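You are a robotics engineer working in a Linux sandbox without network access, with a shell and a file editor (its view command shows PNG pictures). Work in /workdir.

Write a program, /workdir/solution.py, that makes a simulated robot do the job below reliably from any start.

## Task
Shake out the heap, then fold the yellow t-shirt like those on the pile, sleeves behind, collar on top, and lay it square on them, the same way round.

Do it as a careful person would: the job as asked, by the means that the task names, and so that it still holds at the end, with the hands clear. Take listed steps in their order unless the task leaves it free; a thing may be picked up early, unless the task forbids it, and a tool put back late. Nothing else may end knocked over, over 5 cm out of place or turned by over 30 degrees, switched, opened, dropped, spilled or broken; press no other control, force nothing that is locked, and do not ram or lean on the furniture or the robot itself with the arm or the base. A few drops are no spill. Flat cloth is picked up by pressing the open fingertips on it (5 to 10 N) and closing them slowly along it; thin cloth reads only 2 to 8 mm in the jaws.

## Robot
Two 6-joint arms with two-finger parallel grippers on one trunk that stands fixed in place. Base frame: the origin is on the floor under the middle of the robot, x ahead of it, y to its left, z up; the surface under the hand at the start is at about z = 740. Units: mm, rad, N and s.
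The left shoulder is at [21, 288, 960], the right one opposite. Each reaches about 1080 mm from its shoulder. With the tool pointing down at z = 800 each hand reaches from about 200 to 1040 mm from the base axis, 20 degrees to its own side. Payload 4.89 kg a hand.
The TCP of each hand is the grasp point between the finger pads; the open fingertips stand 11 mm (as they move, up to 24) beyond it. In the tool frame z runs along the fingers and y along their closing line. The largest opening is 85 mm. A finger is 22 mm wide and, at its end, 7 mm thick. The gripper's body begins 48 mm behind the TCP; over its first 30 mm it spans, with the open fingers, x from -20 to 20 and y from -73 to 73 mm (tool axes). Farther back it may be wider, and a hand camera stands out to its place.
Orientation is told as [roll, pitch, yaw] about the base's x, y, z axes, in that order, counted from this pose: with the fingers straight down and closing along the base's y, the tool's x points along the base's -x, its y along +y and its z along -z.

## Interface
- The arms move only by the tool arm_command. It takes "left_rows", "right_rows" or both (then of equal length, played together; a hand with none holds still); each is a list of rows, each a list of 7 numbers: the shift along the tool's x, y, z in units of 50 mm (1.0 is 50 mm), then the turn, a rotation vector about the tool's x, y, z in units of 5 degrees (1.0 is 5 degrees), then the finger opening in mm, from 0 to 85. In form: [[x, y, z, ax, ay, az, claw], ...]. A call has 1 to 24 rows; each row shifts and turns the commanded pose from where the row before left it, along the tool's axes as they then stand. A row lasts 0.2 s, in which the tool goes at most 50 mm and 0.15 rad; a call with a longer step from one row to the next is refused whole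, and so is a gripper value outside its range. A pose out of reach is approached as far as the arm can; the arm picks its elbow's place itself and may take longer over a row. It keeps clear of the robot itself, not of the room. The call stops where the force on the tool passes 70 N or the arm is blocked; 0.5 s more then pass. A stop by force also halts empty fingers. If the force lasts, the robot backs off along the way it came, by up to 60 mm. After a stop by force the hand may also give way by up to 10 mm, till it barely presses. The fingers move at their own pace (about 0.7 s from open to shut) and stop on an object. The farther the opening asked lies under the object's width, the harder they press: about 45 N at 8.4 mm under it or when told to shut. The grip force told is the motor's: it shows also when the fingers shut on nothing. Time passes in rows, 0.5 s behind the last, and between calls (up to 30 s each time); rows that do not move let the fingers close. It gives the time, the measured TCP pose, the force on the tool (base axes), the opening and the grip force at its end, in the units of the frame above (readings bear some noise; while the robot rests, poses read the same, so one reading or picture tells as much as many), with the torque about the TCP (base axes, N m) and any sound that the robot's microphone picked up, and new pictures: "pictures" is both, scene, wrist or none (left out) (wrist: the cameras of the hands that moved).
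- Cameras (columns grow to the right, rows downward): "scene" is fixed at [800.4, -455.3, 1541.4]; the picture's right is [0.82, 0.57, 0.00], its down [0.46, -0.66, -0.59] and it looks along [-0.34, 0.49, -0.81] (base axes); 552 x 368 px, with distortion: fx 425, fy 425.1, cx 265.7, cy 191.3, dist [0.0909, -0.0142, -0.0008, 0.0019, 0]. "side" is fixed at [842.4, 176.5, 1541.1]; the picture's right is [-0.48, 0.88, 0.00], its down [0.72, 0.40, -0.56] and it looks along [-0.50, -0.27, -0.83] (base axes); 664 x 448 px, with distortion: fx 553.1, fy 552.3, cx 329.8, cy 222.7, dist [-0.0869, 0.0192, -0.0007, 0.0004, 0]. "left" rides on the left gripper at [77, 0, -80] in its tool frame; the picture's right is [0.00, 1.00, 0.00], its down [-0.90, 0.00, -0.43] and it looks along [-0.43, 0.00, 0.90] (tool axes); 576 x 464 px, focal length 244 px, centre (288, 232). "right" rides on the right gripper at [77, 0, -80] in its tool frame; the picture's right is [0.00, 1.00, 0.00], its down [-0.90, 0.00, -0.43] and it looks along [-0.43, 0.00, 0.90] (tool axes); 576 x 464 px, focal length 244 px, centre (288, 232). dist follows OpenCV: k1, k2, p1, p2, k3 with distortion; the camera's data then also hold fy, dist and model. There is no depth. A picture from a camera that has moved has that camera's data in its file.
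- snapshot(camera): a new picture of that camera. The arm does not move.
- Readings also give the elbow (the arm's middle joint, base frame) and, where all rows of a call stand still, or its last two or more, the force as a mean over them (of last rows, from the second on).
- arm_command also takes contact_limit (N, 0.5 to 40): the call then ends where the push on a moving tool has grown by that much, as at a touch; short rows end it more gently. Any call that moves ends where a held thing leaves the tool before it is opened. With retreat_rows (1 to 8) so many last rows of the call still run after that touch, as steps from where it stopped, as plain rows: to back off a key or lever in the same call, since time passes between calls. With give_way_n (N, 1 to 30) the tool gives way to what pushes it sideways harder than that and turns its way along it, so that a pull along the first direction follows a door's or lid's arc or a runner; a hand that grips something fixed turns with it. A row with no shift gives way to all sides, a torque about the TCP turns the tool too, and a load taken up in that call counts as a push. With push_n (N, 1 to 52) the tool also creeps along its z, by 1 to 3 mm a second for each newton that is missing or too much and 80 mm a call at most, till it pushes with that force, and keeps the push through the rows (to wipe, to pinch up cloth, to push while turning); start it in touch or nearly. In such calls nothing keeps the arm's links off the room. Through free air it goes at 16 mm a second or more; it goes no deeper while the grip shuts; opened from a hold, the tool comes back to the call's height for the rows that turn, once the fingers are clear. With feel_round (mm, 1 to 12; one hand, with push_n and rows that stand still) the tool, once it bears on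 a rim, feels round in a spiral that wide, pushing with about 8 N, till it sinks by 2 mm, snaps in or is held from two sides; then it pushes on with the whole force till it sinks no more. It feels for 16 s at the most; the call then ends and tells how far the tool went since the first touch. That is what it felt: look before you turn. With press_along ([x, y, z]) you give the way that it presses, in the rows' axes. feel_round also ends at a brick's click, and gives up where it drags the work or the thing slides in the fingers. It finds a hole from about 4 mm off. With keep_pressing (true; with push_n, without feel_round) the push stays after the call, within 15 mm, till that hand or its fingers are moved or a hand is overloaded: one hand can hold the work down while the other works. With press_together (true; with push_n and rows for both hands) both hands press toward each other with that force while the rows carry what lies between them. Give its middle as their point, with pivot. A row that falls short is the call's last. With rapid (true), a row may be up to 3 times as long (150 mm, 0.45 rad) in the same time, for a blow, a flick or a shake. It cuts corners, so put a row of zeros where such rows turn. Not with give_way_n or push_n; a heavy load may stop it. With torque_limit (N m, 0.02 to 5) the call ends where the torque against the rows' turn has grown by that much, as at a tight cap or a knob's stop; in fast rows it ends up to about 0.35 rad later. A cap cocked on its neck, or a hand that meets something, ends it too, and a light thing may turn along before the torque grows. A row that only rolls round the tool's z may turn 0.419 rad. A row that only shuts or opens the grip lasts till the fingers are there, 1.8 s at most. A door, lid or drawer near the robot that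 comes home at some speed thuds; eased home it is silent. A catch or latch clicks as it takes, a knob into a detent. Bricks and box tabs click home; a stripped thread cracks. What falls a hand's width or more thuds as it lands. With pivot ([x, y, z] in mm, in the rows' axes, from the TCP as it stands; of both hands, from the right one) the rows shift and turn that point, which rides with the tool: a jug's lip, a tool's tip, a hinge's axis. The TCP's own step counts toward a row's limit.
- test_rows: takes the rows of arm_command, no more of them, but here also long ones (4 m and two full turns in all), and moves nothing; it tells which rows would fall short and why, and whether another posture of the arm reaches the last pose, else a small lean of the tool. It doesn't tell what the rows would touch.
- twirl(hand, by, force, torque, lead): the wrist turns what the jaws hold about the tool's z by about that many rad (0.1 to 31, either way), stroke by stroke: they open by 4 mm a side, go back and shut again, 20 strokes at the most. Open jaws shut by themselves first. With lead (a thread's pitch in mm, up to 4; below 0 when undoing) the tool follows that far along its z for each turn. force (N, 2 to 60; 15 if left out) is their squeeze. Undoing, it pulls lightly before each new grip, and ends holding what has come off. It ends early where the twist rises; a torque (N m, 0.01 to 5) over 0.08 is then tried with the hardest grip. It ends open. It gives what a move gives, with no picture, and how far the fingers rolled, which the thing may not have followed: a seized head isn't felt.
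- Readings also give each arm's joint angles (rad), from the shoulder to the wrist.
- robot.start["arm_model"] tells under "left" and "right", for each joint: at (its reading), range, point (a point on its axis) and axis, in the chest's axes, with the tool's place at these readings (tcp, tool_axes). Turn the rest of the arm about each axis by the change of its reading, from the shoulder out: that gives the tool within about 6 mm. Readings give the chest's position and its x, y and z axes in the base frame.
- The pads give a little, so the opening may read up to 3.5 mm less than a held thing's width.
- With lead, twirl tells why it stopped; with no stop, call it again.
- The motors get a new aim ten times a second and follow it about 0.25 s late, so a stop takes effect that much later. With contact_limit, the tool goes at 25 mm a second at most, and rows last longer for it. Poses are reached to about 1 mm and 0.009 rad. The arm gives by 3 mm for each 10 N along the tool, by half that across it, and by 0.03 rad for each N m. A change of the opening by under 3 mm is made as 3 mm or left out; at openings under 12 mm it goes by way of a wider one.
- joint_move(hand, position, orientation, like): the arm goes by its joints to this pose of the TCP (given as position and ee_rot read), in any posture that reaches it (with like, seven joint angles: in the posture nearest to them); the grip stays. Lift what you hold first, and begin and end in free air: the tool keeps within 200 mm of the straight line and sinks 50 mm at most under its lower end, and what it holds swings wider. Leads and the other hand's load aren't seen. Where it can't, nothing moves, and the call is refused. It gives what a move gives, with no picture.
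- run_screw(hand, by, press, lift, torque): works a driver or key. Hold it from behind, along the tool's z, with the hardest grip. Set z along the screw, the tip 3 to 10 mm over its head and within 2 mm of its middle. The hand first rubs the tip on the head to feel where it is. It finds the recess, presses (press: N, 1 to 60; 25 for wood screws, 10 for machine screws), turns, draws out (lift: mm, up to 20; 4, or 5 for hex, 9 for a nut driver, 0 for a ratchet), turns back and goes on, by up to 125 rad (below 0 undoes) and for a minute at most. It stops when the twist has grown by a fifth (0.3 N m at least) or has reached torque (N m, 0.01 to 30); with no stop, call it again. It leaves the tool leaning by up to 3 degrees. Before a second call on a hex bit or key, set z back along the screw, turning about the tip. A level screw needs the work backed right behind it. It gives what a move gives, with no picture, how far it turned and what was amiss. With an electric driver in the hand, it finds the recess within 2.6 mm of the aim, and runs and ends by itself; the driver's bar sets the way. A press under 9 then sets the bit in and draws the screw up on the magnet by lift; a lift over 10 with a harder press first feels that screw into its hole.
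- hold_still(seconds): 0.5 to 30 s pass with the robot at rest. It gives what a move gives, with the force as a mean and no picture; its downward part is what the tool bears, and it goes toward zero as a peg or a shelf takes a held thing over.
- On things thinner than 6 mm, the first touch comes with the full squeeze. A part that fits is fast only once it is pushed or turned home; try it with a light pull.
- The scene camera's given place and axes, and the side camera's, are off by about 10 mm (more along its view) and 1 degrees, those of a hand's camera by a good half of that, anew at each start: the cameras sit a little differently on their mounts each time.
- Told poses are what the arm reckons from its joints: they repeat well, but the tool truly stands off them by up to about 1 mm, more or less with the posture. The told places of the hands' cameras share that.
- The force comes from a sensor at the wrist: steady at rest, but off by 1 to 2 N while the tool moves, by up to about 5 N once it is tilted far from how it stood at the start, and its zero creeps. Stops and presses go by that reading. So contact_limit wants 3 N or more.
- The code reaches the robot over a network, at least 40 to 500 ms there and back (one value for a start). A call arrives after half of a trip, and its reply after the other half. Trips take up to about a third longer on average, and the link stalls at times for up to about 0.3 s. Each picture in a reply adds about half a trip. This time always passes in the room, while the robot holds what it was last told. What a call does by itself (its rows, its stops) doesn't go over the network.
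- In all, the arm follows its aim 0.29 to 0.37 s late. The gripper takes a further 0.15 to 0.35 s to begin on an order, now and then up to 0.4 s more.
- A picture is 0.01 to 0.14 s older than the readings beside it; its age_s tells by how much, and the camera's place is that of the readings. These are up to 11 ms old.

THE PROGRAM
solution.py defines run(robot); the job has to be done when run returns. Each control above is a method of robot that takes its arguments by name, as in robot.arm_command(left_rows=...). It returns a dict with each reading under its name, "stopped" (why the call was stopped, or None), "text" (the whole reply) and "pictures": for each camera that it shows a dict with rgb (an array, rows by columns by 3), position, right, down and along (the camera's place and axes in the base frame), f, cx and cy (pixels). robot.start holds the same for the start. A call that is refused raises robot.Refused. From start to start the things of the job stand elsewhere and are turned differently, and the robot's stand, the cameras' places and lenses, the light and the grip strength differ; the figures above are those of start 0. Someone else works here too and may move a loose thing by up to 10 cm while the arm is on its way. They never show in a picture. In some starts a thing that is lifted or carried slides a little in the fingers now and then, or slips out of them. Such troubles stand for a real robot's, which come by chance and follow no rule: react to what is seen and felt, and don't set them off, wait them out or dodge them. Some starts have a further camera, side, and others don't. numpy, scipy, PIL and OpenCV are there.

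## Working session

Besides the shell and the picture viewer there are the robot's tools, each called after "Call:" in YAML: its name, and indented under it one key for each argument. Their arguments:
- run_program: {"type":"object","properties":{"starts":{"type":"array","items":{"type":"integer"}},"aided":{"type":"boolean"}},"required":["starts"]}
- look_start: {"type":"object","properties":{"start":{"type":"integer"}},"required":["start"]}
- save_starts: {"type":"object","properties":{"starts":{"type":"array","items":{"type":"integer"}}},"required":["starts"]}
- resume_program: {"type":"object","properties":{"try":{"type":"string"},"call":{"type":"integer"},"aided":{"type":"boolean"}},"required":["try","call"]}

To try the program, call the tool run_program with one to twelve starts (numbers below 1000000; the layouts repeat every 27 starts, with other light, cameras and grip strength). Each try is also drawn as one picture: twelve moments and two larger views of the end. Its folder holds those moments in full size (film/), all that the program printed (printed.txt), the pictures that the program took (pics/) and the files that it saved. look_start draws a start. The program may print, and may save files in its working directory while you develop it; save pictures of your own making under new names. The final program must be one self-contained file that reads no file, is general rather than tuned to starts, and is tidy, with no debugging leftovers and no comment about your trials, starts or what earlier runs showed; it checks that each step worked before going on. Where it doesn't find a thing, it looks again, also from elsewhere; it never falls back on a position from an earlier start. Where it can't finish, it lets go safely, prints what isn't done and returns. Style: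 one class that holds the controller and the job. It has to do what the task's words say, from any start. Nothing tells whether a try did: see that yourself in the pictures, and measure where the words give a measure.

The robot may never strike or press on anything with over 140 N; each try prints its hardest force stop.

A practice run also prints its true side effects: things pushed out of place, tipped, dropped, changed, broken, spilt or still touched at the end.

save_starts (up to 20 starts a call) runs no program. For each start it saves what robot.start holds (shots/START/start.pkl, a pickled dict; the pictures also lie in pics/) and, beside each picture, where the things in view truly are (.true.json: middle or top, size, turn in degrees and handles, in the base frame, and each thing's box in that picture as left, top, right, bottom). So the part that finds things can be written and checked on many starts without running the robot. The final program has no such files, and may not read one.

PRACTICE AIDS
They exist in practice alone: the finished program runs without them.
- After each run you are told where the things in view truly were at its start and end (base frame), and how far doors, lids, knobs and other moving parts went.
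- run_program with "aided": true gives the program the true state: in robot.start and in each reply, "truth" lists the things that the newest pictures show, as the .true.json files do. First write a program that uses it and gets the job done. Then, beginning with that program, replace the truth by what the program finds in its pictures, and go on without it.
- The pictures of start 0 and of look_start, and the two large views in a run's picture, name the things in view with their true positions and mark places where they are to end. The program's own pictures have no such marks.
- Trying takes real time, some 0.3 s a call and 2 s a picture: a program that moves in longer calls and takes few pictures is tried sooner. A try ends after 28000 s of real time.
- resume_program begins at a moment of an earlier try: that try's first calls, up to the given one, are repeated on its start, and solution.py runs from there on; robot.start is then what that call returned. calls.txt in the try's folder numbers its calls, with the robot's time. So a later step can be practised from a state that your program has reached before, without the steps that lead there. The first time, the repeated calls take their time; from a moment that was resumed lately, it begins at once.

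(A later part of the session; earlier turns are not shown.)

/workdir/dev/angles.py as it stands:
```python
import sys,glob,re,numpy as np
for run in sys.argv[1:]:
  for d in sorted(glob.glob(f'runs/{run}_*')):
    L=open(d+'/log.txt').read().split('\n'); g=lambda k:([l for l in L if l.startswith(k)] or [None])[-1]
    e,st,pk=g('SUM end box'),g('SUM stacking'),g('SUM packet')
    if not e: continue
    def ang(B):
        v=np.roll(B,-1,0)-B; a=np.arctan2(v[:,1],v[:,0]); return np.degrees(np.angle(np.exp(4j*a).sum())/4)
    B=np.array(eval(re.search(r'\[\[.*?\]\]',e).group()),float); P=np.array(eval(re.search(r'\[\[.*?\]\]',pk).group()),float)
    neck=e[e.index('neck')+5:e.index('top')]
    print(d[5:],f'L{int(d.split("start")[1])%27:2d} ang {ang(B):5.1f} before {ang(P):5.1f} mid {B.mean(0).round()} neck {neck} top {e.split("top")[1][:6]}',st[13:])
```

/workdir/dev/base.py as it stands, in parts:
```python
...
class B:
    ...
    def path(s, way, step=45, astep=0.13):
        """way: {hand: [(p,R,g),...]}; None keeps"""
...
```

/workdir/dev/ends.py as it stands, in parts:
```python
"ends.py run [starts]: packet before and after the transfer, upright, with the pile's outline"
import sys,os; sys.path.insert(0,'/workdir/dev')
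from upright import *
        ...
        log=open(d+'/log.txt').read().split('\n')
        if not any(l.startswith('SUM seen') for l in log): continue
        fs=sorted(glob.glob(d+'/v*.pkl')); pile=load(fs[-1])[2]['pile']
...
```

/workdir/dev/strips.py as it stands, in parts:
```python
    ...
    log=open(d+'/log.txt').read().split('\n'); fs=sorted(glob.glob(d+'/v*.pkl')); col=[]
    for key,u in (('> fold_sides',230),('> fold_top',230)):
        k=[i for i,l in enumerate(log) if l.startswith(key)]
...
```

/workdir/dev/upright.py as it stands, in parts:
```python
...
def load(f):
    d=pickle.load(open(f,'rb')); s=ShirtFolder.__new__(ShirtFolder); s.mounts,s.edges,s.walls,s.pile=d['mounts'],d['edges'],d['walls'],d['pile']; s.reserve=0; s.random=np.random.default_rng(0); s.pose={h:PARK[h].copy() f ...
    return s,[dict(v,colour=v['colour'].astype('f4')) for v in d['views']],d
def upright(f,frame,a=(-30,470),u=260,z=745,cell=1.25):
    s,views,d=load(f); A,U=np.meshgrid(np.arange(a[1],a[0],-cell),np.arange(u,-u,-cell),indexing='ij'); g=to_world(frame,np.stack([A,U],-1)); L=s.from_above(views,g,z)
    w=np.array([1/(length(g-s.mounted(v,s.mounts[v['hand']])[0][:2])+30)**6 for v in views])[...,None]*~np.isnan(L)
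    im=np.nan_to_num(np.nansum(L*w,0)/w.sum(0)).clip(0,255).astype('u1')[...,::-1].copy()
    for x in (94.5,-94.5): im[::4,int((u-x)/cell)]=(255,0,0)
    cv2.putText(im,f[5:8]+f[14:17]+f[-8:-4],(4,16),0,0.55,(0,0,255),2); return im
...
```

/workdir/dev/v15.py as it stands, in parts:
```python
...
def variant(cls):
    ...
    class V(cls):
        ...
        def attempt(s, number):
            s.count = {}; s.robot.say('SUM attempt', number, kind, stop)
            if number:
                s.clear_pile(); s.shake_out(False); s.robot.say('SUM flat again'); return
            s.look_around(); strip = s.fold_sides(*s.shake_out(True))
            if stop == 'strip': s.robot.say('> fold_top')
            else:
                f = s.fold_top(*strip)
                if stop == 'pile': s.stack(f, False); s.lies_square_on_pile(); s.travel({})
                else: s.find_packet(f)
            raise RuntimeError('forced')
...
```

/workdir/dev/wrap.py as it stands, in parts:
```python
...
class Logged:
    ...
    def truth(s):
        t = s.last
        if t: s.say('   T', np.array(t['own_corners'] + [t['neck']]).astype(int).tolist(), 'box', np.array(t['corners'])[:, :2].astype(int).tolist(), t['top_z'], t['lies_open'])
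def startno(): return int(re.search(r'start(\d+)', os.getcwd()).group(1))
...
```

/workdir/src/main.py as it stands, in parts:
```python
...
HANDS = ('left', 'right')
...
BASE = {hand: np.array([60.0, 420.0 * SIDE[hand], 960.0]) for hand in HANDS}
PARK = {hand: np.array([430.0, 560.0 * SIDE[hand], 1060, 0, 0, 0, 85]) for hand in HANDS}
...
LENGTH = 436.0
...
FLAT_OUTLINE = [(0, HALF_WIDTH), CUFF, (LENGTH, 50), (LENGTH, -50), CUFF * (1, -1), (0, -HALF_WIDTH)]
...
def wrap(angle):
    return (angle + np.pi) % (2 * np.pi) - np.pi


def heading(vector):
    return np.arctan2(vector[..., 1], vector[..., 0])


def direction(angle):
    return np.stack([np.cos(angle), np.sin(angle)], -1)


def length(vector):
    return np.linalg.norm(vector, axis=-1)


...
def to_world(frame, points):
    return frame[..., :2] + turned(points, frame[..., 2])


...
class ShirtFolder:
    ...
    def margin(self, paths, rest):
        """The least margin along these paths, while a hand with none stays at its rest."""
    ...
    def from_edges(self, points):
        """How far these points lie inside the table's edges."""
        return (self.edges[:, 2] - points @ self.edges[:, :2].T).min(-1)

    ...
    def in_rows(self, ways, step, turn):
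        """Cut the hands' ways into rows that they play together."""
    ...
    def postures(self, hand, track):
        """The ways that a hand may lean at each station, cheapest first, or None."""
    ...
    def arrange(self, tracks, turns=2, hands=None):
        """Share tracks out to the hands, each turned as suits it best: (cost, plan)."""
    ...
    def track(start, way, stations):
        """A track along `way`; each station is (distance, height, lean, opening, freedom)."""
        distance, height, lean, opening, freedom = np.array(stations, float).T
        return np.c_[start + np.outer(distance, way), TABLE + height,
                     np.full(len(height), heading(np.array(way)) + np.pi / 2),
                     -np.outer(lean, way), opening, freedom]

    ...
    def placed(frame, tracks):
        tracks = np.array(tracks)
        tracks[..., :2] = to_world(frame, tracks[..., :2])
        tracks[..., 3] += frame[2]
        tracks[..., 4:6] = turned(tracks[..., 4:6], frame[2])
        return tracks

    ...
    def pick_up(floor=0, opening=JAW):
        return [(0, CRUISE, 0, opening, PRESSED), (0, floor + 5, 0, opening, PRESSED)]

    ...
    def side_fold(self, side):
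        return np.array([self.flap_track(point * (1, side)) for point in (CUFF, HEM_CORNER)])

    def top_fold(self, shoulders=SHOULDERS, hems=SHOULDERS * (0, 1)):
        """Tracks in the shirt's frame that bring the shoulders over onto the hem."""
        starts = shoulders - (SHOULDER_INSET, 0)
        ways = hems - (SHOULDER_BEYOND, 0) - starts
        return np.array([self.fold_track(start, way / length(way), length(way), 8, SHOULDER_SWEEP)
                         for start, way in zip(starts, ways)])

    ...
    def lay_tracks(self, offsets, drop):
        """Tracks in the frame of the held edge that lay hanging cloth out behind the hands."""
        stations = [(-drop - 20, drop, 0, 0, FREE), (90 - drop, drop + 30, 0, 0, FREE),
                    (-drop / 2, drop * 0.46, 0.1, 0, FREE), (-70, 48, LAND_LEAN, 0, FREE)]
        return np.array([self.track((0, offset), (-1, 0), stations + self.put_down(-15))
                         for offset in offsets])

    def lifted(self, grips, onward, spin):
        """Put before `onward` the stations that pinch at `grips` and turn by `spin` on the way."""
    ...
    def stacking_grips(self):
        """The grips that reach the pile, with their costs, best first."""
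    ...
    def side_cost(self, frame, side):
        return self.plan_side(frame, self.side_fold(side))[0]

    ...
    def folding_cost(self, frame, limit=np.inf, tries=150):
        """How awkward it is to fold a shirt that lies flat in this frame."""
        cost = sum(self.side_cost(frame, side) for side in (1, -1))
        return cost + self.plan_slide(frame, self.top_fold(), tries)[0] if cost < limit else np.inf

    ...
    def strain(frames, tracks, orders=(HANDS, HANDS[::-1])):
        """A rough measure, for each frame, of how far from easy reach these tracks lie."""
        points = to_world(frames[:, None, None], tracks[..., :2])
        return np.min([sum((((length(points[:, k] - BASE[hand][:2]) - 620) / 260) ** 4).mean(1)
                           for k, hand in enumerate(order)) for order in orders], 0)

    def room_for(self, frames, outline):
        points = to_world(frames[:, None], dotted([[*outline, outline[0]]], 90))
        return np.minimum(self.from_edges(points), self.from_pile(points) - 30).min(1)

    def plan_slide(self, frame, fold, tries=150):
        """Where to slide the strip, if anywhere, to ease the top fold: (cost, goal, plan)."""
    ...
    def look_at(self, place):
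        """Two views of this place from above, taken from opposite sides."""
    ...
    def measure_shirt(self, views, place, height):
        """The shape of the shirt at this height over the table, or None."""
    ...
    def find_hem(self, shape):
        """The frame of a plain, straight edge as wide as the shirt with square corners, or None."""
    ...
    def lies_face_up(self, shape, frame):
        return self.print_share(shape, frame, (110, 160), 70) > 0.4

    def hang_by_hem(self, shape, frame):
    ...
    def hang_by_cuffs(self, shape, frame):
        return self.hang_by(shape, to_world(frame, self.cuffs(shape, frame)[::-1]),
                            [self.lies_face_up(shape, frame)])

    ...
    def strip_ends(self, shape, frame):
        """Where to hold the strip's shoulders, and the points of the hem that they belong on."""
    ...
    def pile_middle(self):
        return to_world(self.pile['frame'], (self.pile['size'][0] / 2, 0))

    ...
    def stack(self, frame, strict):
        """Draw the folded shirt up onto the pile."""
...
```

View /workdir/tmp/v.jpg

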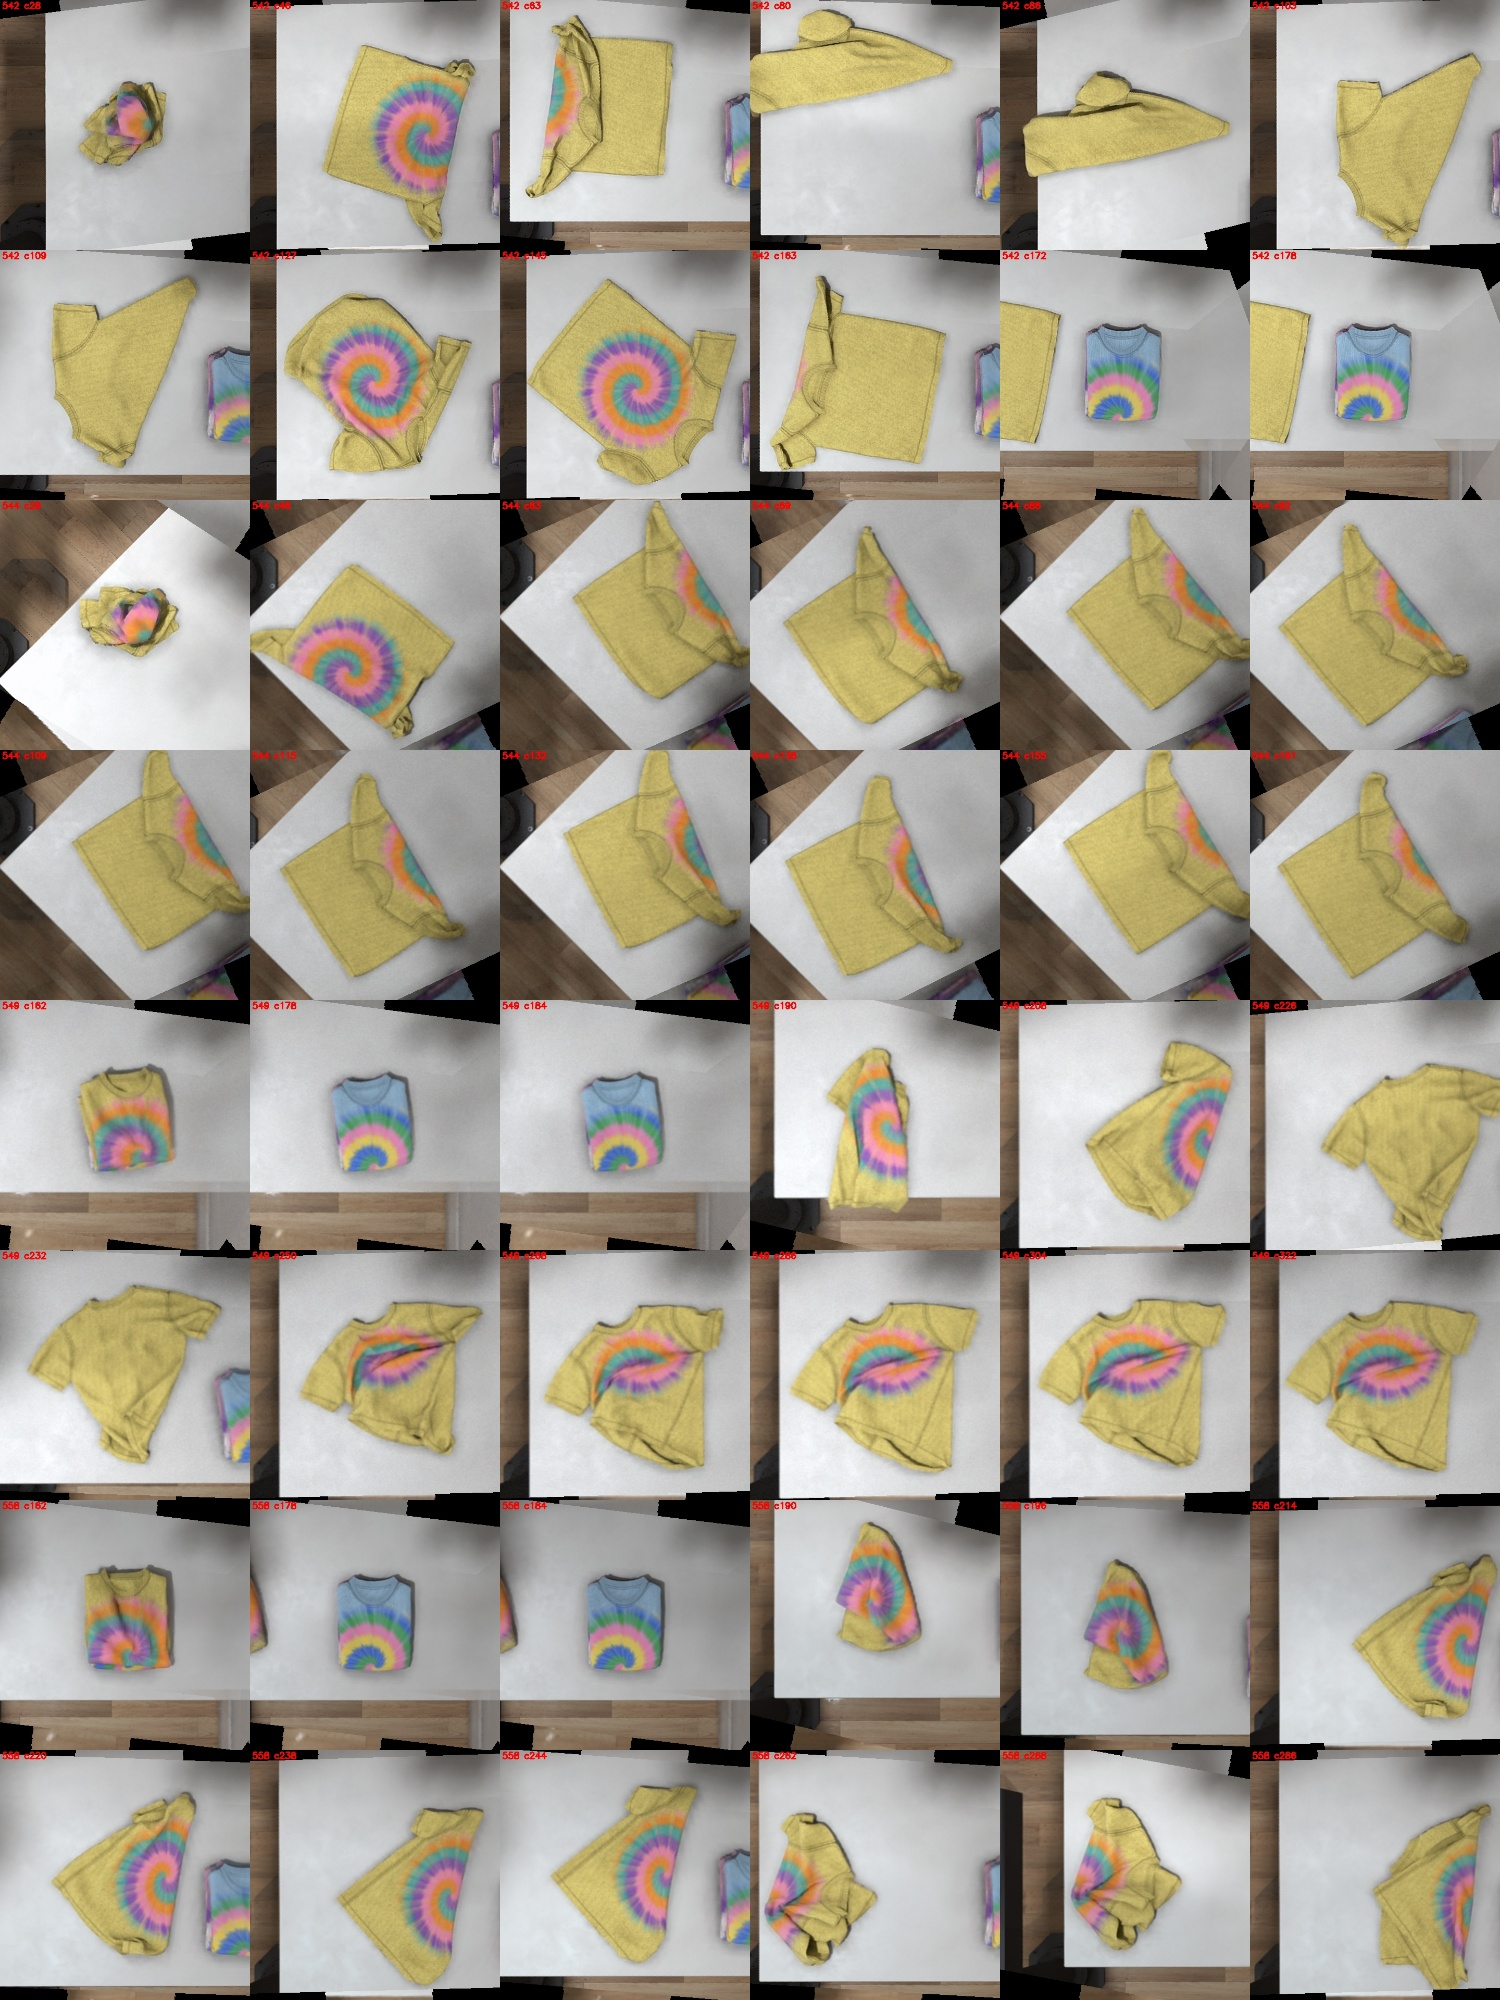

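```bash
cd /workdir; cat dev/ends.py; python3 dev/angles.py 044; python3 - <<'E'
import sys; sys.path.insert(0,'/workdir/dev')
from upright import *
ims=[]
for d in sorted(glob.glob('runs/044_*')):
    log=open(d+'/log.txt').read().split('\n'); fs=sorted(glob.glob(d+'/v*.pkl'))
    first=[i for i,x in enumerate(fs) if pickle.load(open(x,'rb'))['truth']][0]
    for k,l in enumerate(log):
        if l.startswith('SUM seen'):
            n=sum(x.startswith('   T') for x in log[:k]); f=fs[first+n-1]; P=pickle.load(open(f,'rb'))['pile']
            kp=[i for i in range(k) if log[i].startswith('SUM packet')][-1]; m=sum(x.startswith('   T') for x in log[:kp]); fl=[x for x in log[:kp] if x.startswith('   fit')][-1]
            fr=np.array(fl[fl.index('[')+1:fl.index(']')].split(),float)/(1,1,57.3)
            a=upright(fs[first+m-1],fr,a=(-40,280),u=150,z=765,cell=1.2); b=upright(f,P['frame'],a=(-40,280),u=150,z=805,cell=1.2)
            for x in (0,224): b[int((280-x)/1.2),::4]=(255,0,0)
            ims.append(np.vstack([a,b]))
while len(ims)%6: ims.append(0*ims[0])
cv2.imwrite('tmp/v.jpg',np.vstack([np.hstack(ims[i:i+6]) for i in range(0,len(ims),6)]))
E
```

```text
"ends.py run [starts]: packet before and after the transfer, upright, with the pile's outline"
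import sys,os; sys.path.insert(0,'/workdir/dev')
from upright import *
def one(f,frame,z,tag,cell=0.8):
    s,views,d=load(f); A,U=np.meshgrid(np.arange(290,-50,-cell),np.arange(160,-160,-cell),indexing='ij'); g=to_world(frame,np.stack([A,U],-1)); L=s.from_above(views,g,z)
    w=np.array([1/(length(g-s.mounted(v,s.mounts[v['hand']])[0][:2])+30)**6 for v in views])[...,None]*~np.isnan(L)
    im=np.nan_to_num(np.nansum(L*w,0)/w.sum(0)); im=(im*min(1.6,200/np.percentile(im,80))).clip(0,255).astype('u1')[...,::-1].copy()
    P=lambda a,u:(int((160-u)/cell),int((290-a)/cell))
    cv2.rectangle(im,P(-3,94.5),P(226,-94.5),(255,0,0),1); cv2.putText(im,tag,(4,16),0,0.55,(0,0,255),2); return im
if __name__=='__main__':
    run=sys.argv[1]; ims=[]
    for d in [f'runs/{run}_start{n}' for n in sys.argv[2:]] or sorted(glob.glob(f'runs/{run}_*')):
        log=open(d+'/log.txt').read().split('\n')
        if not any(l.startswith('SUM seen') for l in log): continue
        fs=sorted(glob.glob(d+'/v*.pkl')); pile=load(fs[-1])[2]['pile']
        k=max(i for i,l in enumerate(log) if l.startswith('SUM packet')); fit=[l for l in log[:k] if l.startswith('   fit')][-1]; f=np.array(fit[fit.index('[')+1:fit.index(']')].split(),float)/(1,1,57.3)
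        pk=[x for x in fs if length(pickle.load(open(x,'rb'))['place']-to_world(f,(111,0)))<100][-1]
        ims.append(np.vstack([one(pk,f,760,d[5:]),one(fs[-1],pile['frame'],802,'')]))
    while len(ims)%5 and len(ims)>5: ims.append(0*ims[0])
    cv2.imwrite('tmp/v.jpg',np.vstack([np.hstack(ims[i:i+5]) for i in range(0,len(ims),5)]))
044_start540 L 0 ang   5.9 before   2.2 mid [106.  20.] neck [233.  26.]  top  822.0 7.6  ('right', -1, 1.5, -1) lean 0.6 far 343 push 2 spin -187
044_start545 L 5 ang  -3.6 before  -3.3 mid [114.   8.] neck [234.  10.]  top  816.0 2.7  ('right', -1, 0.6, -1) lean 0.7 far 220 push 4 spin 111
044_start549 L 9 ang   1.1 before  -1.3 mid [117.  -7.] neck [231. -15.]  top  820.0 9.4  ('left', -1, -0.6, 1) lean 0.8 far 349 push 13 spin 107
044_start553 L13 ang   1.8 before  -1.2 mid [114.  -4.] neck [234.   5.]  top  819.0 10.1  ('left', 1, 1.2, -1) lean 0.4 far 618 push 1 spin -152
044_start554 L14 ang  -0.8 before   0.9 mid [124.   3.] neck [237. -14.]  top  815.0 7.4  ('right', -1, 0.9, -1) lean 0.8 far 429 push 73 spin 104
044_start557 L17 ang  -0.3 before  -0.5 mid [116.   4.] neck [233.   2.]  top  821.0 1.9  ('right', -1, 0.6, -1) lean 0.7 far 316 push 0 spin -16
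044_start558 L18 ang   0.3 before   2.1 mid [123.  -4.] neck [234.   1.]  top  818.0 8.1  ('left', -1, -0.6, 1) lean 0.7 far 351 push 26 spin 98
044_start561 L21 ang   5.4 before   0.2 mid [108.   3.] neck [226.  16.]  top  828.0 8.8  ('left', -1, -0.9, -1) lean 0.8 far 293 push 0 spin -66
044_start566 L26 ang  10.1 before  -2.3 mid [116.  19.] neck [231.  32.]  top  820.0 2.3  ('right', -1, 0.6, -1) lean 0.8 far 368 push 0 spin -169
```

View /workdir/tmp/v.jpg

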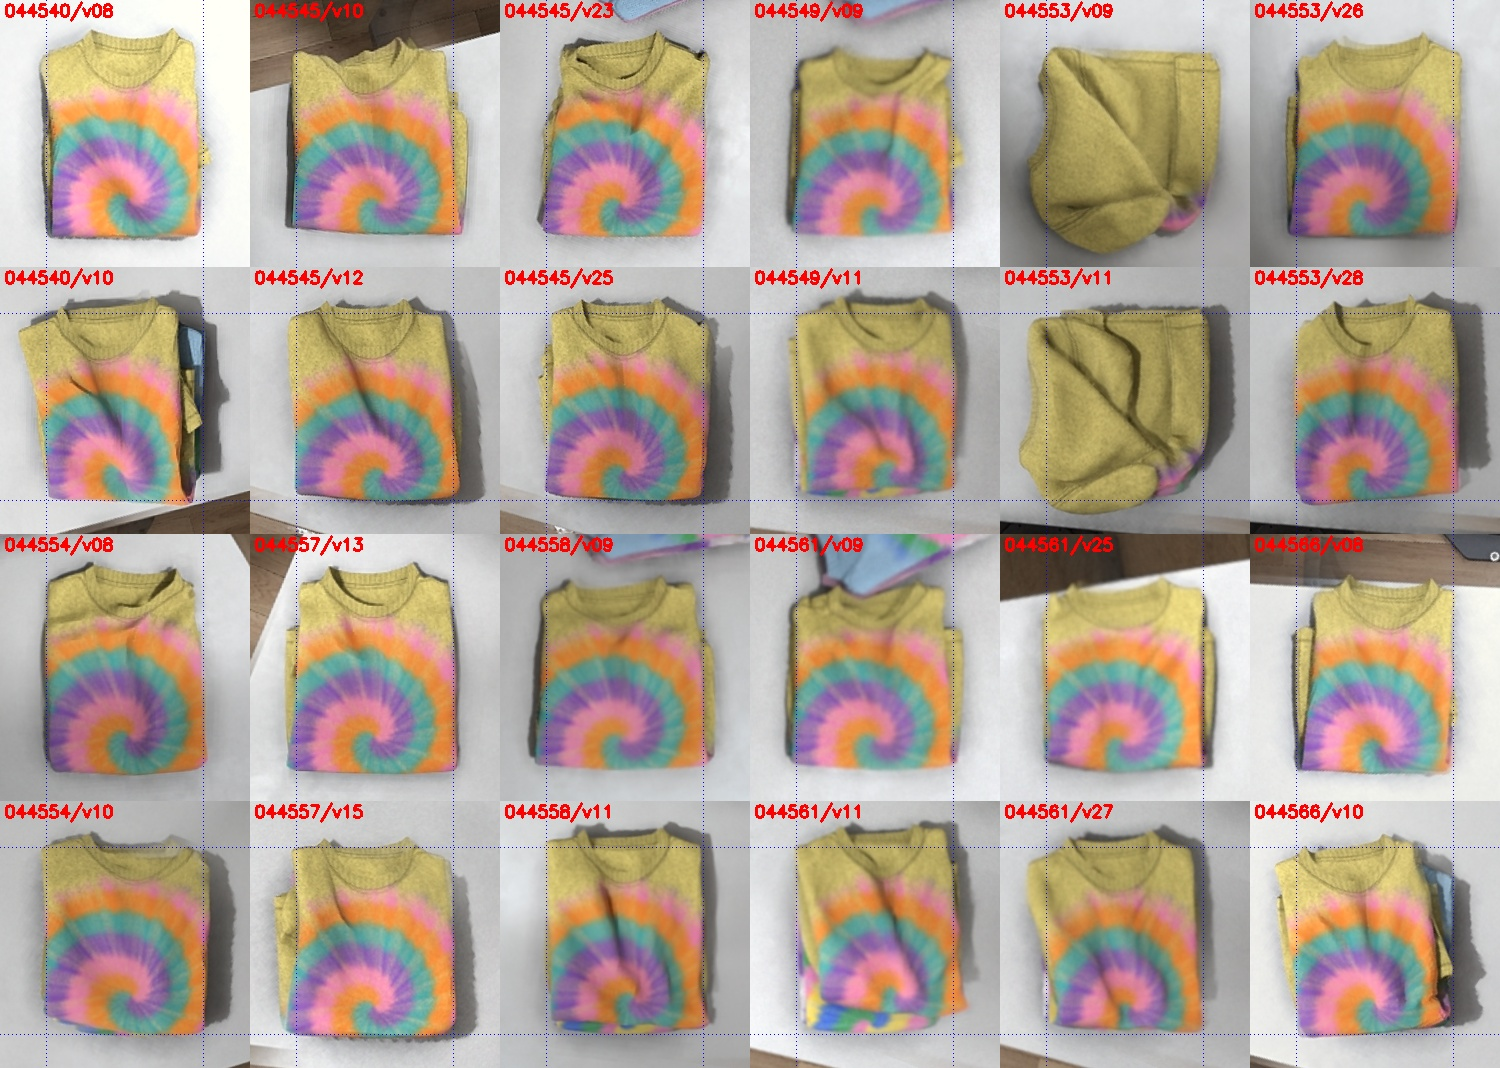

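```bash
cd /workdir; tail -8 runs/044_start542/calls.txt | cut -c1-1500; ls runs/044_start542/film; grep -n "^161\|^162\|^164" runs/044_start544/calls.txt | cut -c1-300
```

```text
244 534.6 s arm_command
245 536.1 s arm_command
246 540.1 s arm_command
247 541.4 s arm_command
248 543.5 s arm_command
249 544.3 s arm_command
250 545.2 s arm_command
251 546.2 s arm_command
00_0s.png
01_24s.png
02_56s.png
03_77s.png
04_103s.png
05_152s.png
06_193s.png
07_248s.png
08_310s.png
09_365s.png
10_463s.png
11_546s.png
161:161 363.6 s snapshot
162:162 378.4 s arm_command
164:164 383.2 s arm_command
```

```bash
cd /workdir; cat > tmp/d10.py <<'E'
import sys,time; sys.path.insert(0,'/workdir/dev')
from upright import *
np.set_printoptions(precision=2,suppress=True,linewidth=200)
s,views,D=load('runs/044_start542/v18.pkl'); s.pile['grips']=s.stacking_grips()
log=open('runs/044_start542/log.txt').read().split('\n'); k=max(i for i,l in enumerate(log) if l.startswith('> fold_top')); print(log[k-1])
l=log[k-1]; fr=np.array(l[l.index('[')+1:l.index(']')].split(),float)/(1,1,57.3)
sh=s.measure_shirt(views,D['place'],4); fold=s.top_fold(*s.strip_ends(sh,fr)); c,goal,plan=s.plan_slide(fr,fold); print(c,goal); print(plan)
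s.pose={h:p[-1].copy() for h,p in plan.items()}; print('start margin',s.margin({'left':s.pose['left'][None]},s.pose))
class Stop(Exception): pass
def glide(ways,step=40,turn=.14,**o):
    paths=s.in_rows(ways,step,turn); print('rows',len(paths['left']),'margin',s.margin(paths,s.pose))
    for i in range(min(12,len(paths['left']))): print(i+1,paths['left'][i],paths['right'][i],round(s.margin({h:p[i:i+1] for h,p in paths.items()},s.pose)))
    raise Stop
s.glide=glide
try: s.look_at(to_world(goal,(LENGTH/2,0)))
except Stop: pass
E
python3 tmp/d10.py
```

```text
   fit 4 [832.  427.  188.5] 3.9 14.8
17.303343245852844 [762.79 227.61   2.42]
{'left': array([[804.31, 422.87, 882.19,   0.15,   0.2 ,   0.03,  12.  ],
       [804.31, 422.87, 752.  ,   0.15,   0.  ,   0.  ,  12.  ],
       [801.71, 375.85, 752.  ,  -0.07,   0.  ,   0.  ,  12.  ],
       [790.13, 329.46, 752.  ,  -0.29,   0.  ,   0.  ,  12.  ],
       [769.92, 285.63, 752.  ,  -0.51,   0.  ,   0.  ,  12.  ],
       [741.83, 246.17, 752.  ,  -0.72,   0.  ,   0.  ,  12.  ],
       [741.83, 246.17, 850.  ,  -0.72,   0.  ,   0.  ,  12.  ]]), 'right': array([[445.28, 369.3 , 883.58,   0.15,  -0.03,   0.2 ,  12.  ],
       [445.28, 369.3 , 752.  ,   0.15,   0.  ,   0.  ,  12.  ],
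       [439.6 , 401.26, 755.58,  -0.07,   0.01,   0.2 ,  12.  ],
       [442.11, 432.64, 755.58,  -0.29,   0.06,   0.19,  12.  ],
       [452.48, 461.69, 759.01,  -0.51,   0.19,   0.35,  12.  ],
       [470.02, 486.76, 762.16,  -0.72,   0.4 ,   0.45,  12.  ],
       [470.02, 486.76, 860.16,  -0.72,   0.4 ,   0.45,  12.  ]])}
start margin 38.6123366357555
rows 20 margin 10.57419363875077
1 [737.27 255.38 860.83  -0.76   0.     0.    85.  ] [512.15 436.2  868.49  -0.69   0.41   0.41  85.  ] 34
2 [732.7  264.6  871.67  -0.8    0.     0.    85.  ] [554.29 385.64 876.82  -0.66   0.41   0.36  85.  ] 50
3 [727.9  273.57 882.5   -0.84   0.     0.    85.  ] [587.2  332.   885.14  -0.63   0.41   0.32  85.  ] 15
4 [723.1  282.54 893.33  -0.88   0.     0.    85.  ] [620.1  278.37 893.47  -0.6    0.41   0.28  85.  ] 11
5 [718.07 291.25 904.17  -0.92   0.     0.    85.  ] [643.71 223.14 901.8   -0.57   0.41   0.24  85.  ] 14
6 [713.04 299.96 915.    -0.96   0.     0.    85.  ] [667.31 167.91 910.12  -0.54   0.4    0.2   85.  ] 46
7 [707.78 308.41 925.83  -1.     0.     0.    85.  ] [681.77 112.55 918.45  -0.51   0.39   0.17  85.  ] 102
8 [702.53 316.86 936.67  -1.04   0.     0.    85.  ] [696.24  57.19 926.78  -0.48   0.38   0.13  85.  ] 154
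9 [697.07 325.04 947.5   -1.08   0.     0.    85.  ] [701.92   3.07 935.1   -0.45   0.36   0.11  85.  ] 176
10 [691.6  333.21 958.33  -1.11   0.     0.    85.  ] [707.61 -51.04 943.43  -0.42   0.34   0.08  85.  ] 171
11 [685.93 341.12 969.17  -1.15   0.     0.    85.  ] [ 705.09 -102.63  951.76   -0.39    0.32    0.05   85.  ] 166
12 [680.27 349.02 980.    -1.19   0.     0.    85.  ] [ 702.58 -154.21  960.08   -0.36    0.3     0.03   85.  ] 161
```

```bash
cd /workdir; cat > tmp/d11.py <<'E'
import sys,time; sys.path.insert(0,'/workdir/dev')
from upright import *
np.set_printoptions(precision=2,suppress=True,linewidth=200)
for f in ('runs/044_start544/v04.pkl','runs/044_start544/v07.pkl','runs/044_start544/v13.pkl','runs/044_start557/v06.pkl','runs/044_start557/v07.pkl'):
    s,views,D=load(f); s.pile['grips']=s.stacking_grips()
    sh=s.measure_shirt(views,D['place'],3); fr=s.find_hem(sh); print(f,fr*(1,1,57.3),s.pile_middle(),s.edges.ravel(),s.lies_face_up(sh,fr))
    def pl(grips,flips,by_hem,to_fold):
        print(grips)
        for hands in itertools.permutations(HANDS,2):
            P=[s.track(g[:2],direction(g[2]),s.pick_up()) for g in grips]
            print(hands,s.arrange(P,2,hands)[0],[[s.postures(h,t+np.eye(8)[3]*k) is not None for k in (0,np.pi)] for h,t in zip(hands,P)],[length(g[:2]-BASE[h][:2]).round() for h,g in zip(hands,grips)])
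        raise StopIteration
    s.plan_lay=pl
    try: s.hang_by_hem(sh,fr)
    except StopIteration: pass
E
python3 tmp/d11.py; grep "push_n" runs/044_start544/log.txt | head -3;  grep -A3 "> set_down" runs/044_start544/log.txt | head -14
```

```text
runs/044_start544/v04.pkl [ 656.95 -208.95   35.22] [ 965.22 -432.33] [   0.71    0.71  979.69   -0.71    0.71 -364.88   -0.71   -0.71 -184.69    0.71   -0.71 2632.38] False
[[ 580.24  -93.95    0.61    0.     36.  ]
 [ 734.86 -305.38    0.61    0.     36.  ]]
('left', 'right') 2.2496396739927864e-32 [[True, True], [True, True]] [np.float64(731.0), np.float64(685.0)]
('right', 'left') inf [[True, True], [True, True]] [np.float64(614.0), np.float64(991.0)]
runs/044_start544/v07.pkl [ 653.85 -235.66   39.83] [ 965.22 -432.33] [   0.71    0.71  979.69   -0.71    0.71 -364.88   -0.71   -0.71 -184.69    0.71   -0.71 2632.38] False
[[ 565.9  -127.26    0.7     0.     36.  ]
 [ 748.82 -343.7     0.7     0.     36.  ]]
('left', 'right') 2.2496396739927864e-32 [[True, True], [True, True]] [np.float64(745.0), np.float64(693.0)]
('right', 'left') inf [[True, True], [False, True]] [np.float64(584.0), np.float64(1028.0)]
runs/044_start544/v13.pkl [674.3   15.49 -56.73] [ 965.22 -432.33] [   0.71    0.71  979.69   -0.71    0.71 -364.88   -0.71   -0.71 -184.69    0.71   -0.71 2632.38] False
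[[777.1  160.04  -0.99   0.    36.  ]
 [561.41 -59.19  -0.99   0.    36.  ]]
('left', 'right') 0.0 [[True, True], [True, False]] [np.float64(763.0), np.float64(618.0)]
('right', 'left') inf [[True, False], [True, True]] [np.float64(922.0), np.float64(694.0)]
runs/044_start557/v06.pkl [814.41 -80.28 140.54] [ 937.03 -375.25] [   0.71    0.71 1032.37   -0.71    0.71 -262.7    -0.71   -0.71 -237.37    0.71   -0.71 2565.2 ] False
[[ 724.92 -188.5     2.45    0.     36.  ]
 [ 910.26   36.26    2.45    0.     36.  ]]
('left', 'right') inf [[False, False], [True, True]] [np.float64(901.0), np.float64(965.0)]
('right', 'left') inf [[True, True], [False, False]] [np.float64(704.0), np.float64(933.0)]
runs/044_start557/v07.pkl [821.16  24.9  215.32] [ 937.03 -375.25] [   0.71    0.71 1032.37   -0.71    0.71 -262.7    -0.71   -0.71 -237.37    0.71   -0.71 2565.2 ] False
[[902.04 -91.69   3.76   0.    36.  ]
 [736.03 145.5    3.76   0.    36.  ]]
('left', 'right') inf [[True, True], [True, True]] [np.float64(985.0), np.float64(881.0)]
('right', 'left') 2.4494863100086683 [[True, True], [True, True]] [np.float64(904.0), np.float64(730.0)]
#31 t=47 real=41 n=4 l [601, 49, 766] g=2.9 F=7 r [808, 0, 770] g=3.5 F=6 push_n 
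#49 t=92 real=73 n=4 l [443, -143, 767] g=3.5 F=7 r [794, -351, 769] g=6.7 F=7 push_n 
#72 t=151 real=32 n=4 l [771, 133, 768] g=4.0 F=7 r [966, -230, 770] g=4.8 F=8 push_n 
> set_down (after call 36)
#37 t=67 real=68 n=16 l [464, -119, 771] g=2.9 F=1 r [764, -373, 772] g=2.9 F=2 
#38 t=68 real=26 n=1 l [464, -119, 771] g=21.6 F=1 r [765, -372, 772] g=21.6 F=2 
#39 t=70 real=26 n=4 l [441, -146, 768] g=21.6 F=0 r [742, -399, 769] g=21.6 F=0 
--
> set_down (after call 53)
#54 t=108 real=82 n=15 l [752, 124, 772] g=3.5 F=2 r [948, -229, 773] g=6.4 F=3 
#55 t=109 real=21 n=1 l [751, 124, 771] g=22.4 F=1 r [947, -229, 772] g=22.4 F=1 
#56 t=112 real=29 n=4 l [782, 142, 768] g=22.4 F=1 r [981, -218, 774] g=22.4 F=2 
--
> set_down (after call 76)
#77 t=168 real=51 n=15 l [753, 124, 773] g=4.0 F=2 r [949, -232, 773] g=4.5 F=1 
#78 t=169 real=13 n=1 l [753, 124, 773] g=22.1 F=2 r [948, -232, 773] g=22.4 F=1 
#79 t=171 real=13 n=4 l [784, 142, 770] g=22.1 F=1 r [983, -214, 770] g=22.4 F=1 
```

```bash
cd /workdir; cat > tmp/d12.py <<'E'
import sys,time; sys.path.insert(0,'/workdir/dev')
from upright import *
np.set_printoptions(precision=1,suppress=True,linewidth=200)
s,views,D=load('runs/044_start544/v04.pkl'); s.pile['grips']=s.stacking_grips()
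grips=np.array([[580.24,-93.95,0.61,0,36],[734.86,-305.38,0.61,0,36]]); hands=HANDS
lays=s.lay_tracks(np.array([.5,-.5])*280,LENGTH+25); held=grips.copy()
pinch=s.arrange([s.track(g[:2],direction(g[2]),s.pick_up()) for g in grips],2,hands)[1]; held[:,2]=[t[0,3]-np.pi/2 for t in pinch.values()]
frames=np.stack(np.meshgrid(np.arange(210,1100,25),np.arange(-700,800,25),np.arange(36)*np.pi/18),-1).reshape(-1,3)
frames=frames[s.from_edges(frames[:,:2])>15]; frames=frames[s.room_for(frames,np.minimum(FLAT_OUTLINE,LENGTH-25))>10]; print(len(frames))
st=s.strain(frames,lays[:,[0,4]],[hands])/2
cramped=np.maximum(0,1-s.room_for(frames,FLAT_OUTLINE)/50)*3
later=sum(np.minimum(s.strain(frames,t[:,[1,5]]),c) for t,c in ((s.side_fold(1),8),(s.side_fold(-1),8),(s.top_fold(),10)))
order=np.argsort(st+cramped+later); n=0; t0=time.time()
for r,i in enumerate(order[:1500]):
    on=s.placed(frames[i],lays); line=heading(on[0,0,:2]-on[1,0,:2]); tr=s.lifted(held,on,wrap(line-heading(held[0,:2]-held[1,:2])))
    c,p=s.arrange(tr,2,hands)
    if p or r<12:
        s.reserve=12; fc=s.folding_cost(frames[i],np.inf,6) if p and n<25 else 0; s.reserve=0; n+=p is not None
        bad=[''.join(str(k) for k in range(len(t)) if all(s.postures(h,np.array([t[k]]*2)+np.eye(8)[3]*q) is None for q in (0,np.pi))) for h,t in zip(hands,tr)]
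        if n<40: print(r,frames[i]*(1,1,57.3),round(st[i],1),round(later[i],1),round(c,1),round(fc,1),bad)
print(n,time.time()-t0)
E
python3 tmp/d12.py
```

```text
1503
0 [ 560. -250.   40.] 1.6 5.4 4.3 inf ['', '']
1 [ 560. -200.   30.] 2.0 5.4 inf 0 ['', '6']
2 [ 785. -300.  100.] 1.8 5.1 7.1 inf ['', '']
3 [ 585. -250.   40.] 2.0 6.9 inf 0 ['', '6']
4 [ 810. -325.  110.] 1.8 5.9 12.5 inf ['', '']
5 [ 810. -300.  110.] 1.8 5.3 9.4 inf ['', '']
6 [835.  75. 240.] 3.2 5.1 inf 0 ['67', '']
7 [ 560. -225.   30.] 1.9 5.8 5.2 inf ['', '']
8 [ 585. -225.   40.] 2.2 6.5 inf 0 ['', '6']
9 [ 585. -200.   30.] 2.6 7.1 inf 0 ['', '6']
10 [ 810. -300.  120.] 1.6 4.8 10.0 inf ['', '']
11 [ 560. -175.   20.] 2.3 5.9 5.5 inf ['', '']
13 [ 810. -275.  100.] 2.4 6.3 8.2 inf ['', '']
14 [ 835. -300.  110.] 2.2 6.8 11.8 inf ['', '']
16 [ 835. -300.  120.] 2.0 6.1 13.5 inf ['', '']
18 [860.  50. 230.] 3.1 6.2 28.0 inf ['', '']
24 [ 835. -275.  120.] 1.9 5.6 11.8 inf ['', '']
25 [ 810. -300.  100.] 2.3 6.7 10.6 inf ['', '']
26 [ 835. -275.  110.] 2.2 6.4 10.4 inf ['', '']
31 [ 560. -150.   10.] 2.7 6.5 6.3 inf ['', '']
42 [ 860. -275.  120.] 2.3 7.1 15.6 inf ['', '']
48 [ 860. -275.  110.] 2.8 8.2 13.5 inf ['', '']
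52 [ 860. -250.  120.] 2.3 6.7 13.4 inf ['', '']
73 [ 860. -250.  110.] 2.9 7.9 12.8 inf ['', '']
90 [ 885. -250.  120.] 2.8 8.7 18.0 inf ['', '']
111 [ 885. -275.  110.] 3.4 10.6 17.4 inf ['', '']
118 [ 885. -225.  120.] 2.9 8.4 18.0 inf ['', '']
126 [ 885. -250.  110.] 3.5 10.2 16.0 inf ['', '']
23 18.61512303352356
```

```bash
cd /workdir; cat > tmp/d13.py <<'E'
import sys,time; sys.path.insert(0,'/workdir/dev')
from upright import *
np.set_printoptions(precision=1,suppress=True,linewidth=200)
s,views,D=load('runs/044_start544/v04.pkl'); s.pile['grips']=s.stacking_grips()
for f in ((560,-250,40),(785,-300,100),(810,-300,110),(560,-225,30),(560,-175,20),(810,-275,100),(835,-275,110),(560,-150,10),(860,-250,120),(910,0,220),(860,50,230)):
    f=np.array(f)/(1,1,57.3); out=[]
    for res,tr in ((12,6),(12,40),(0,6),(0,150)):
        s.reserve=res; t=time.time(); r=s.plan_slide(f,s.top_fold(),tr); out.append((round(s.side_cost(f,1)),round(s.side_cost(f,-1))) if s.side_cost(f,1)+s.side_cost(f,-1)<999 else (s.side_cost(f,1)<999,s.side_cost(f,-1)<999)); out.append(round(min(r[0],99)))
    print(f*(1,1,57.3),s.from_edges(to_world(f,np.array([(0,154),(0,-154),(436,0)]))),out,r[1]*(1,1,57.3))
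E
python3 tmp/d13.py | sed 's/np\.//g'
```

```text
[ 560. -250.   40.] [ 47.9  21.1 245.9] [(False, True_), 17, (False, True_), 16, (1, 9), 14, (1, 9), 12] [ 486.8 -193.9   40. ]
[ 785. -300.  100.] [ 32.1 284.4  45.2] [(False, False), 17, (False, False), 17, (0, 6), 13, (0, 6), 13] [ 785. -300.  100.]
[ 810. -300.  110.] [ 36.4 315.5  24.9] [(True_, False), 16, (True_, False), 16, (True_, False), 14, (True_, False), 14] [ 678.8 -316.7   80. ]
[ 560. -225.   30.] [ 41.5  12.3 303.1] [(3, 9), 99, (3, 9), 17, (3, 9), 21, (3, 9), 14] [ 529.  -225.1   50. ]
[ 560. -175.   20.] [ 15.3  22.5 312.3] [(False, True_), 99, (False, True_), 18, (2, 9), 99, (2, 9), 14] [ 482.5 -186.8   40. ]
[ 810. -275.  100.] [ 67.5 319.7  45.2] [(False, False), 17, (False, False), 17, (True_, False), 14, (True_, False), 14] [ 483.5 -201.5   40. ]
[ 835. -275.  110.] [ 71.7 350.8  24.9] [(True_, False), 17, (True_, False), 17, (True_, False), 15, (True_, False), 15] [ 691.8 -317.3   80. ]
[ 560. -150.   10.] [ 11.   16.9 332.6] [(False, False), 99, (False, False), 19, (3, 3), 18, (3, 3), 14] [ 473.9 -184.5   40. ]
[ 860. -250.  120.] [ 97.9 395.4  -1.1] [(True_, False), 18, (True_, False), 18, (True_, False), 16, (True_, False), 16] [ 708.5 -347.8   80. ]
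[910.   0. 220.] [349.7 125.2  24.4] [(True_, False), 9, (True_, False), 9, (12, 2), 8, (12, 2), 8] [910.   0. 220.]
[860.  50. 230.] [322.8  54.5  24.4] [(True_, False), 8, (True_, False), 8, (12, 0), 7, (12, 0), 7] [860.  50. 230.]
```

```bash
cd /workdir; cat > tmp/d14.py <<'E'
import sys,time; sys.path.insert(0,'/workdir/dev')
from upright import *
np.set_printoptions(precision=2,suppress=True,linewidth=200)
s,views,D=load('runs/044_start544/v13.pkl'); s.pile['grips']=s.stacking_grips()
sh=s.measure_shirt(views,D['place'],3); fr=s.find_hem(sh)
def sl(lay,st):
    p=lay['plan']; print(lay['frame']); print(p)
    for i in range(12):
        print(i,[round(s.margin({h:np.linspace(q[i],q[i+1],n) for h,q in p.items()},PARK)) for n in (2,4,7,20)])
s.shake_and_lay=sl
s.hang_by_cuffs(sh,fr)
E
python3 tmp/d14.py 2>&1 | tail -42
cat > dev/grips.py <<'E'
"grips.py run start first count: looks with the pinches that followed them"
import sys,re; sys.path.insert(0,'/workdir/dev')
from upright import *
def pics(d):
    log=open(d+'/log.txt').read().split('\n'); fs=sorted(glob.glob(d+'/v*.pkl')); first=[i for i,x in enumerate(fs) if pickle.load(open(x,'rb'))['truth']][0]; n=0; out=[]; last=None
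    for l in log:
        n+=l.startswith('   T')
        if l.startswith('< (') and 'array' in l: last=1
        if l.startswith('> fold_sides'):
            out.append(cv2.imread(fs[first+n-1][:-3]+'jpg'))
        if 'push_n' in l and last:
            last=None; f=fs[first+n-1]; D=pickle.load(open(f,'rb')); im=cv2.imread(f[:-3]+'jpg'); P=lambda p:(int((p[0]-D['place'][0]+300)/1.25),int((D['place'][1]+300-p[1])/1.25))
            for m in re.findall(r'\[(-?\d+), (-?\d+), \d+\] g=([\d.]+)',l): cv2.circle(im,P((int(m[0]),int(m[1]))),12,(0,0,255),3); cv2.putText(im,m[2],P((int(m[0])+15,int(m[1]))),0,0.8,(0,0,255),2)
            for p,t in zip(D['truth']['own_corners'],'HHCC'): cv2.putText(im,t,tuple(np.add(P(p),(-8,8)).tolist()),0,0.8,(255,0,0),2)
            out.append(im)
    return out
rows=[]; w=int(sys.argv[2])
for a in sys.argv[3:]:
    n,k=(a.split(':')+['0'])[:2]; ims=[cv2.resize(i,(w,w),interpolation=cv2.INTER_AREA) for i in pics(f'runs/{sys.argv[1]}_start{n}')[int(k):]]; c=1920//w
    while len(ims)%c: ims.append(np.zeros((w,w,3),'u1'))
    rows+=[np.hstack(ims[i:i+c]) for i in range(0,len(ims),c)]
cv2.imwrite('tmp/v.jpg',np.vstack(rows))
E
python3 dev/grips.py 044 240 549:5 558:5 561:5 553:5 542:2 557:0
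```

```text
[ 610.  -250.     0.7]
{'left': array([[ 724.39, -312.15,  886.21,   -1.01,    0.32,   -0.51,   36.  ],
       [ 724.39, -312.15,  749.28,   -1.01,    0.21,   -0.34,   36.  ],
       [ 724.39, -312.15,  871.26,   -1.01,    0.46,   -0.72,    0.  ],
       [ 734.71, -197.42, 1074.21,   -1.32,    0.15,   -0.58,    0.  ],
       [ 759.16,  -81.61, 1157.99,   -1.64,    0.26,   -0.3 ,    0.  ],
       [ 797.37,   30.83, 1157.99,   -1.95,    0.16,   -0.37,    0.  ],
       [ 810.84,  179.61, 1153.58,   -2.27,    0.15,   -0.13,    0.  ],
       [ 726.58,  108.9 , 1184.07,   -2.27,    0.02,   -0.2 ,    0.  ],
       [ 638.48,   34.98,  928.6 ,   -2.27,    0.08,    0.06,    0.  ],
       [ 535.07,  -51.8 ,  788.  ,   -2.27,    0.31,    0.26,    0.  ],
       [ 492.93,  -87.15,  751.  ,   -2.27,    0.31,    0.26,    0.  ],
       [ 458.46, -116.07,  746.  ,   -2.27,    0.  ,    0.  ,   22.  ],
       [ 458.46, -116.07,  880.  ,   -2.27,    0.  ,    0.  ,   22.  ]]), 'right': array([[ 988.26, -202.92,  884.28,    0.41,    0.37,    0.16,   36.  ],
       [ 988.26, -202.92,  747.19,    0.41,    0.18,    0.08,   36.  ],
       [ 988.26, -202.92,  870.99,    0.41,    0.37,   -0.15,    0.  ],
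       [1019.48, -175.68, 1081.92,    0.09,    0.69,    0.49,    0.  ],
       [1036.56, -149.52, 1166.51,   -0.22,    1.05,    0.32,    0.  ],
       [1039.89, -120.  , 1168.79,   -0.54,    0.96,    0.53,    0.  ],
       [1067.96, -126.81, 1168.79,   -0.86,    1.08,    0.21,    0.  ],
       [ 983.69, -197.52, 1193.52,   -0.86,    0.64,    0.56,    0.  ],
       [ 895.6 , -271.44,  928.6 ,   -0.86,    0.08,    0.06,    0.  ],
       [ 792.18, -358.21,  788.  ,   -0.86,    0.31,    0.26,    0.  ],
       [ 750.05, -393.57,  751.  ,   -0.86,    0.31,    0.26,    0.  ],
       [ 715.58, -422.49,  746.  ,   -0.86,    0.  ,    0.  ,   22.  ],
       [ 715.58, -422.49,  880.  ,   -0.86,    0.  ,    0.  ,   22.  ]])}
0 [8, 8, 8, 8]
1 [8, 8, 8, 8]
2 [26, -6, -19, -18]
3 [31, 31, 31, 31]
4 [29, 29, 29, 29]
5 [7, 7, 7, 7]
6 [7, 7, 7, 7]
7 [31, 31, 31, 31]
8 [52, 52, 52, 52]
9 [61, 61, 61, 61]
10 [89, 89, 89, 89]
11 [102, 102, 102, 102]
```

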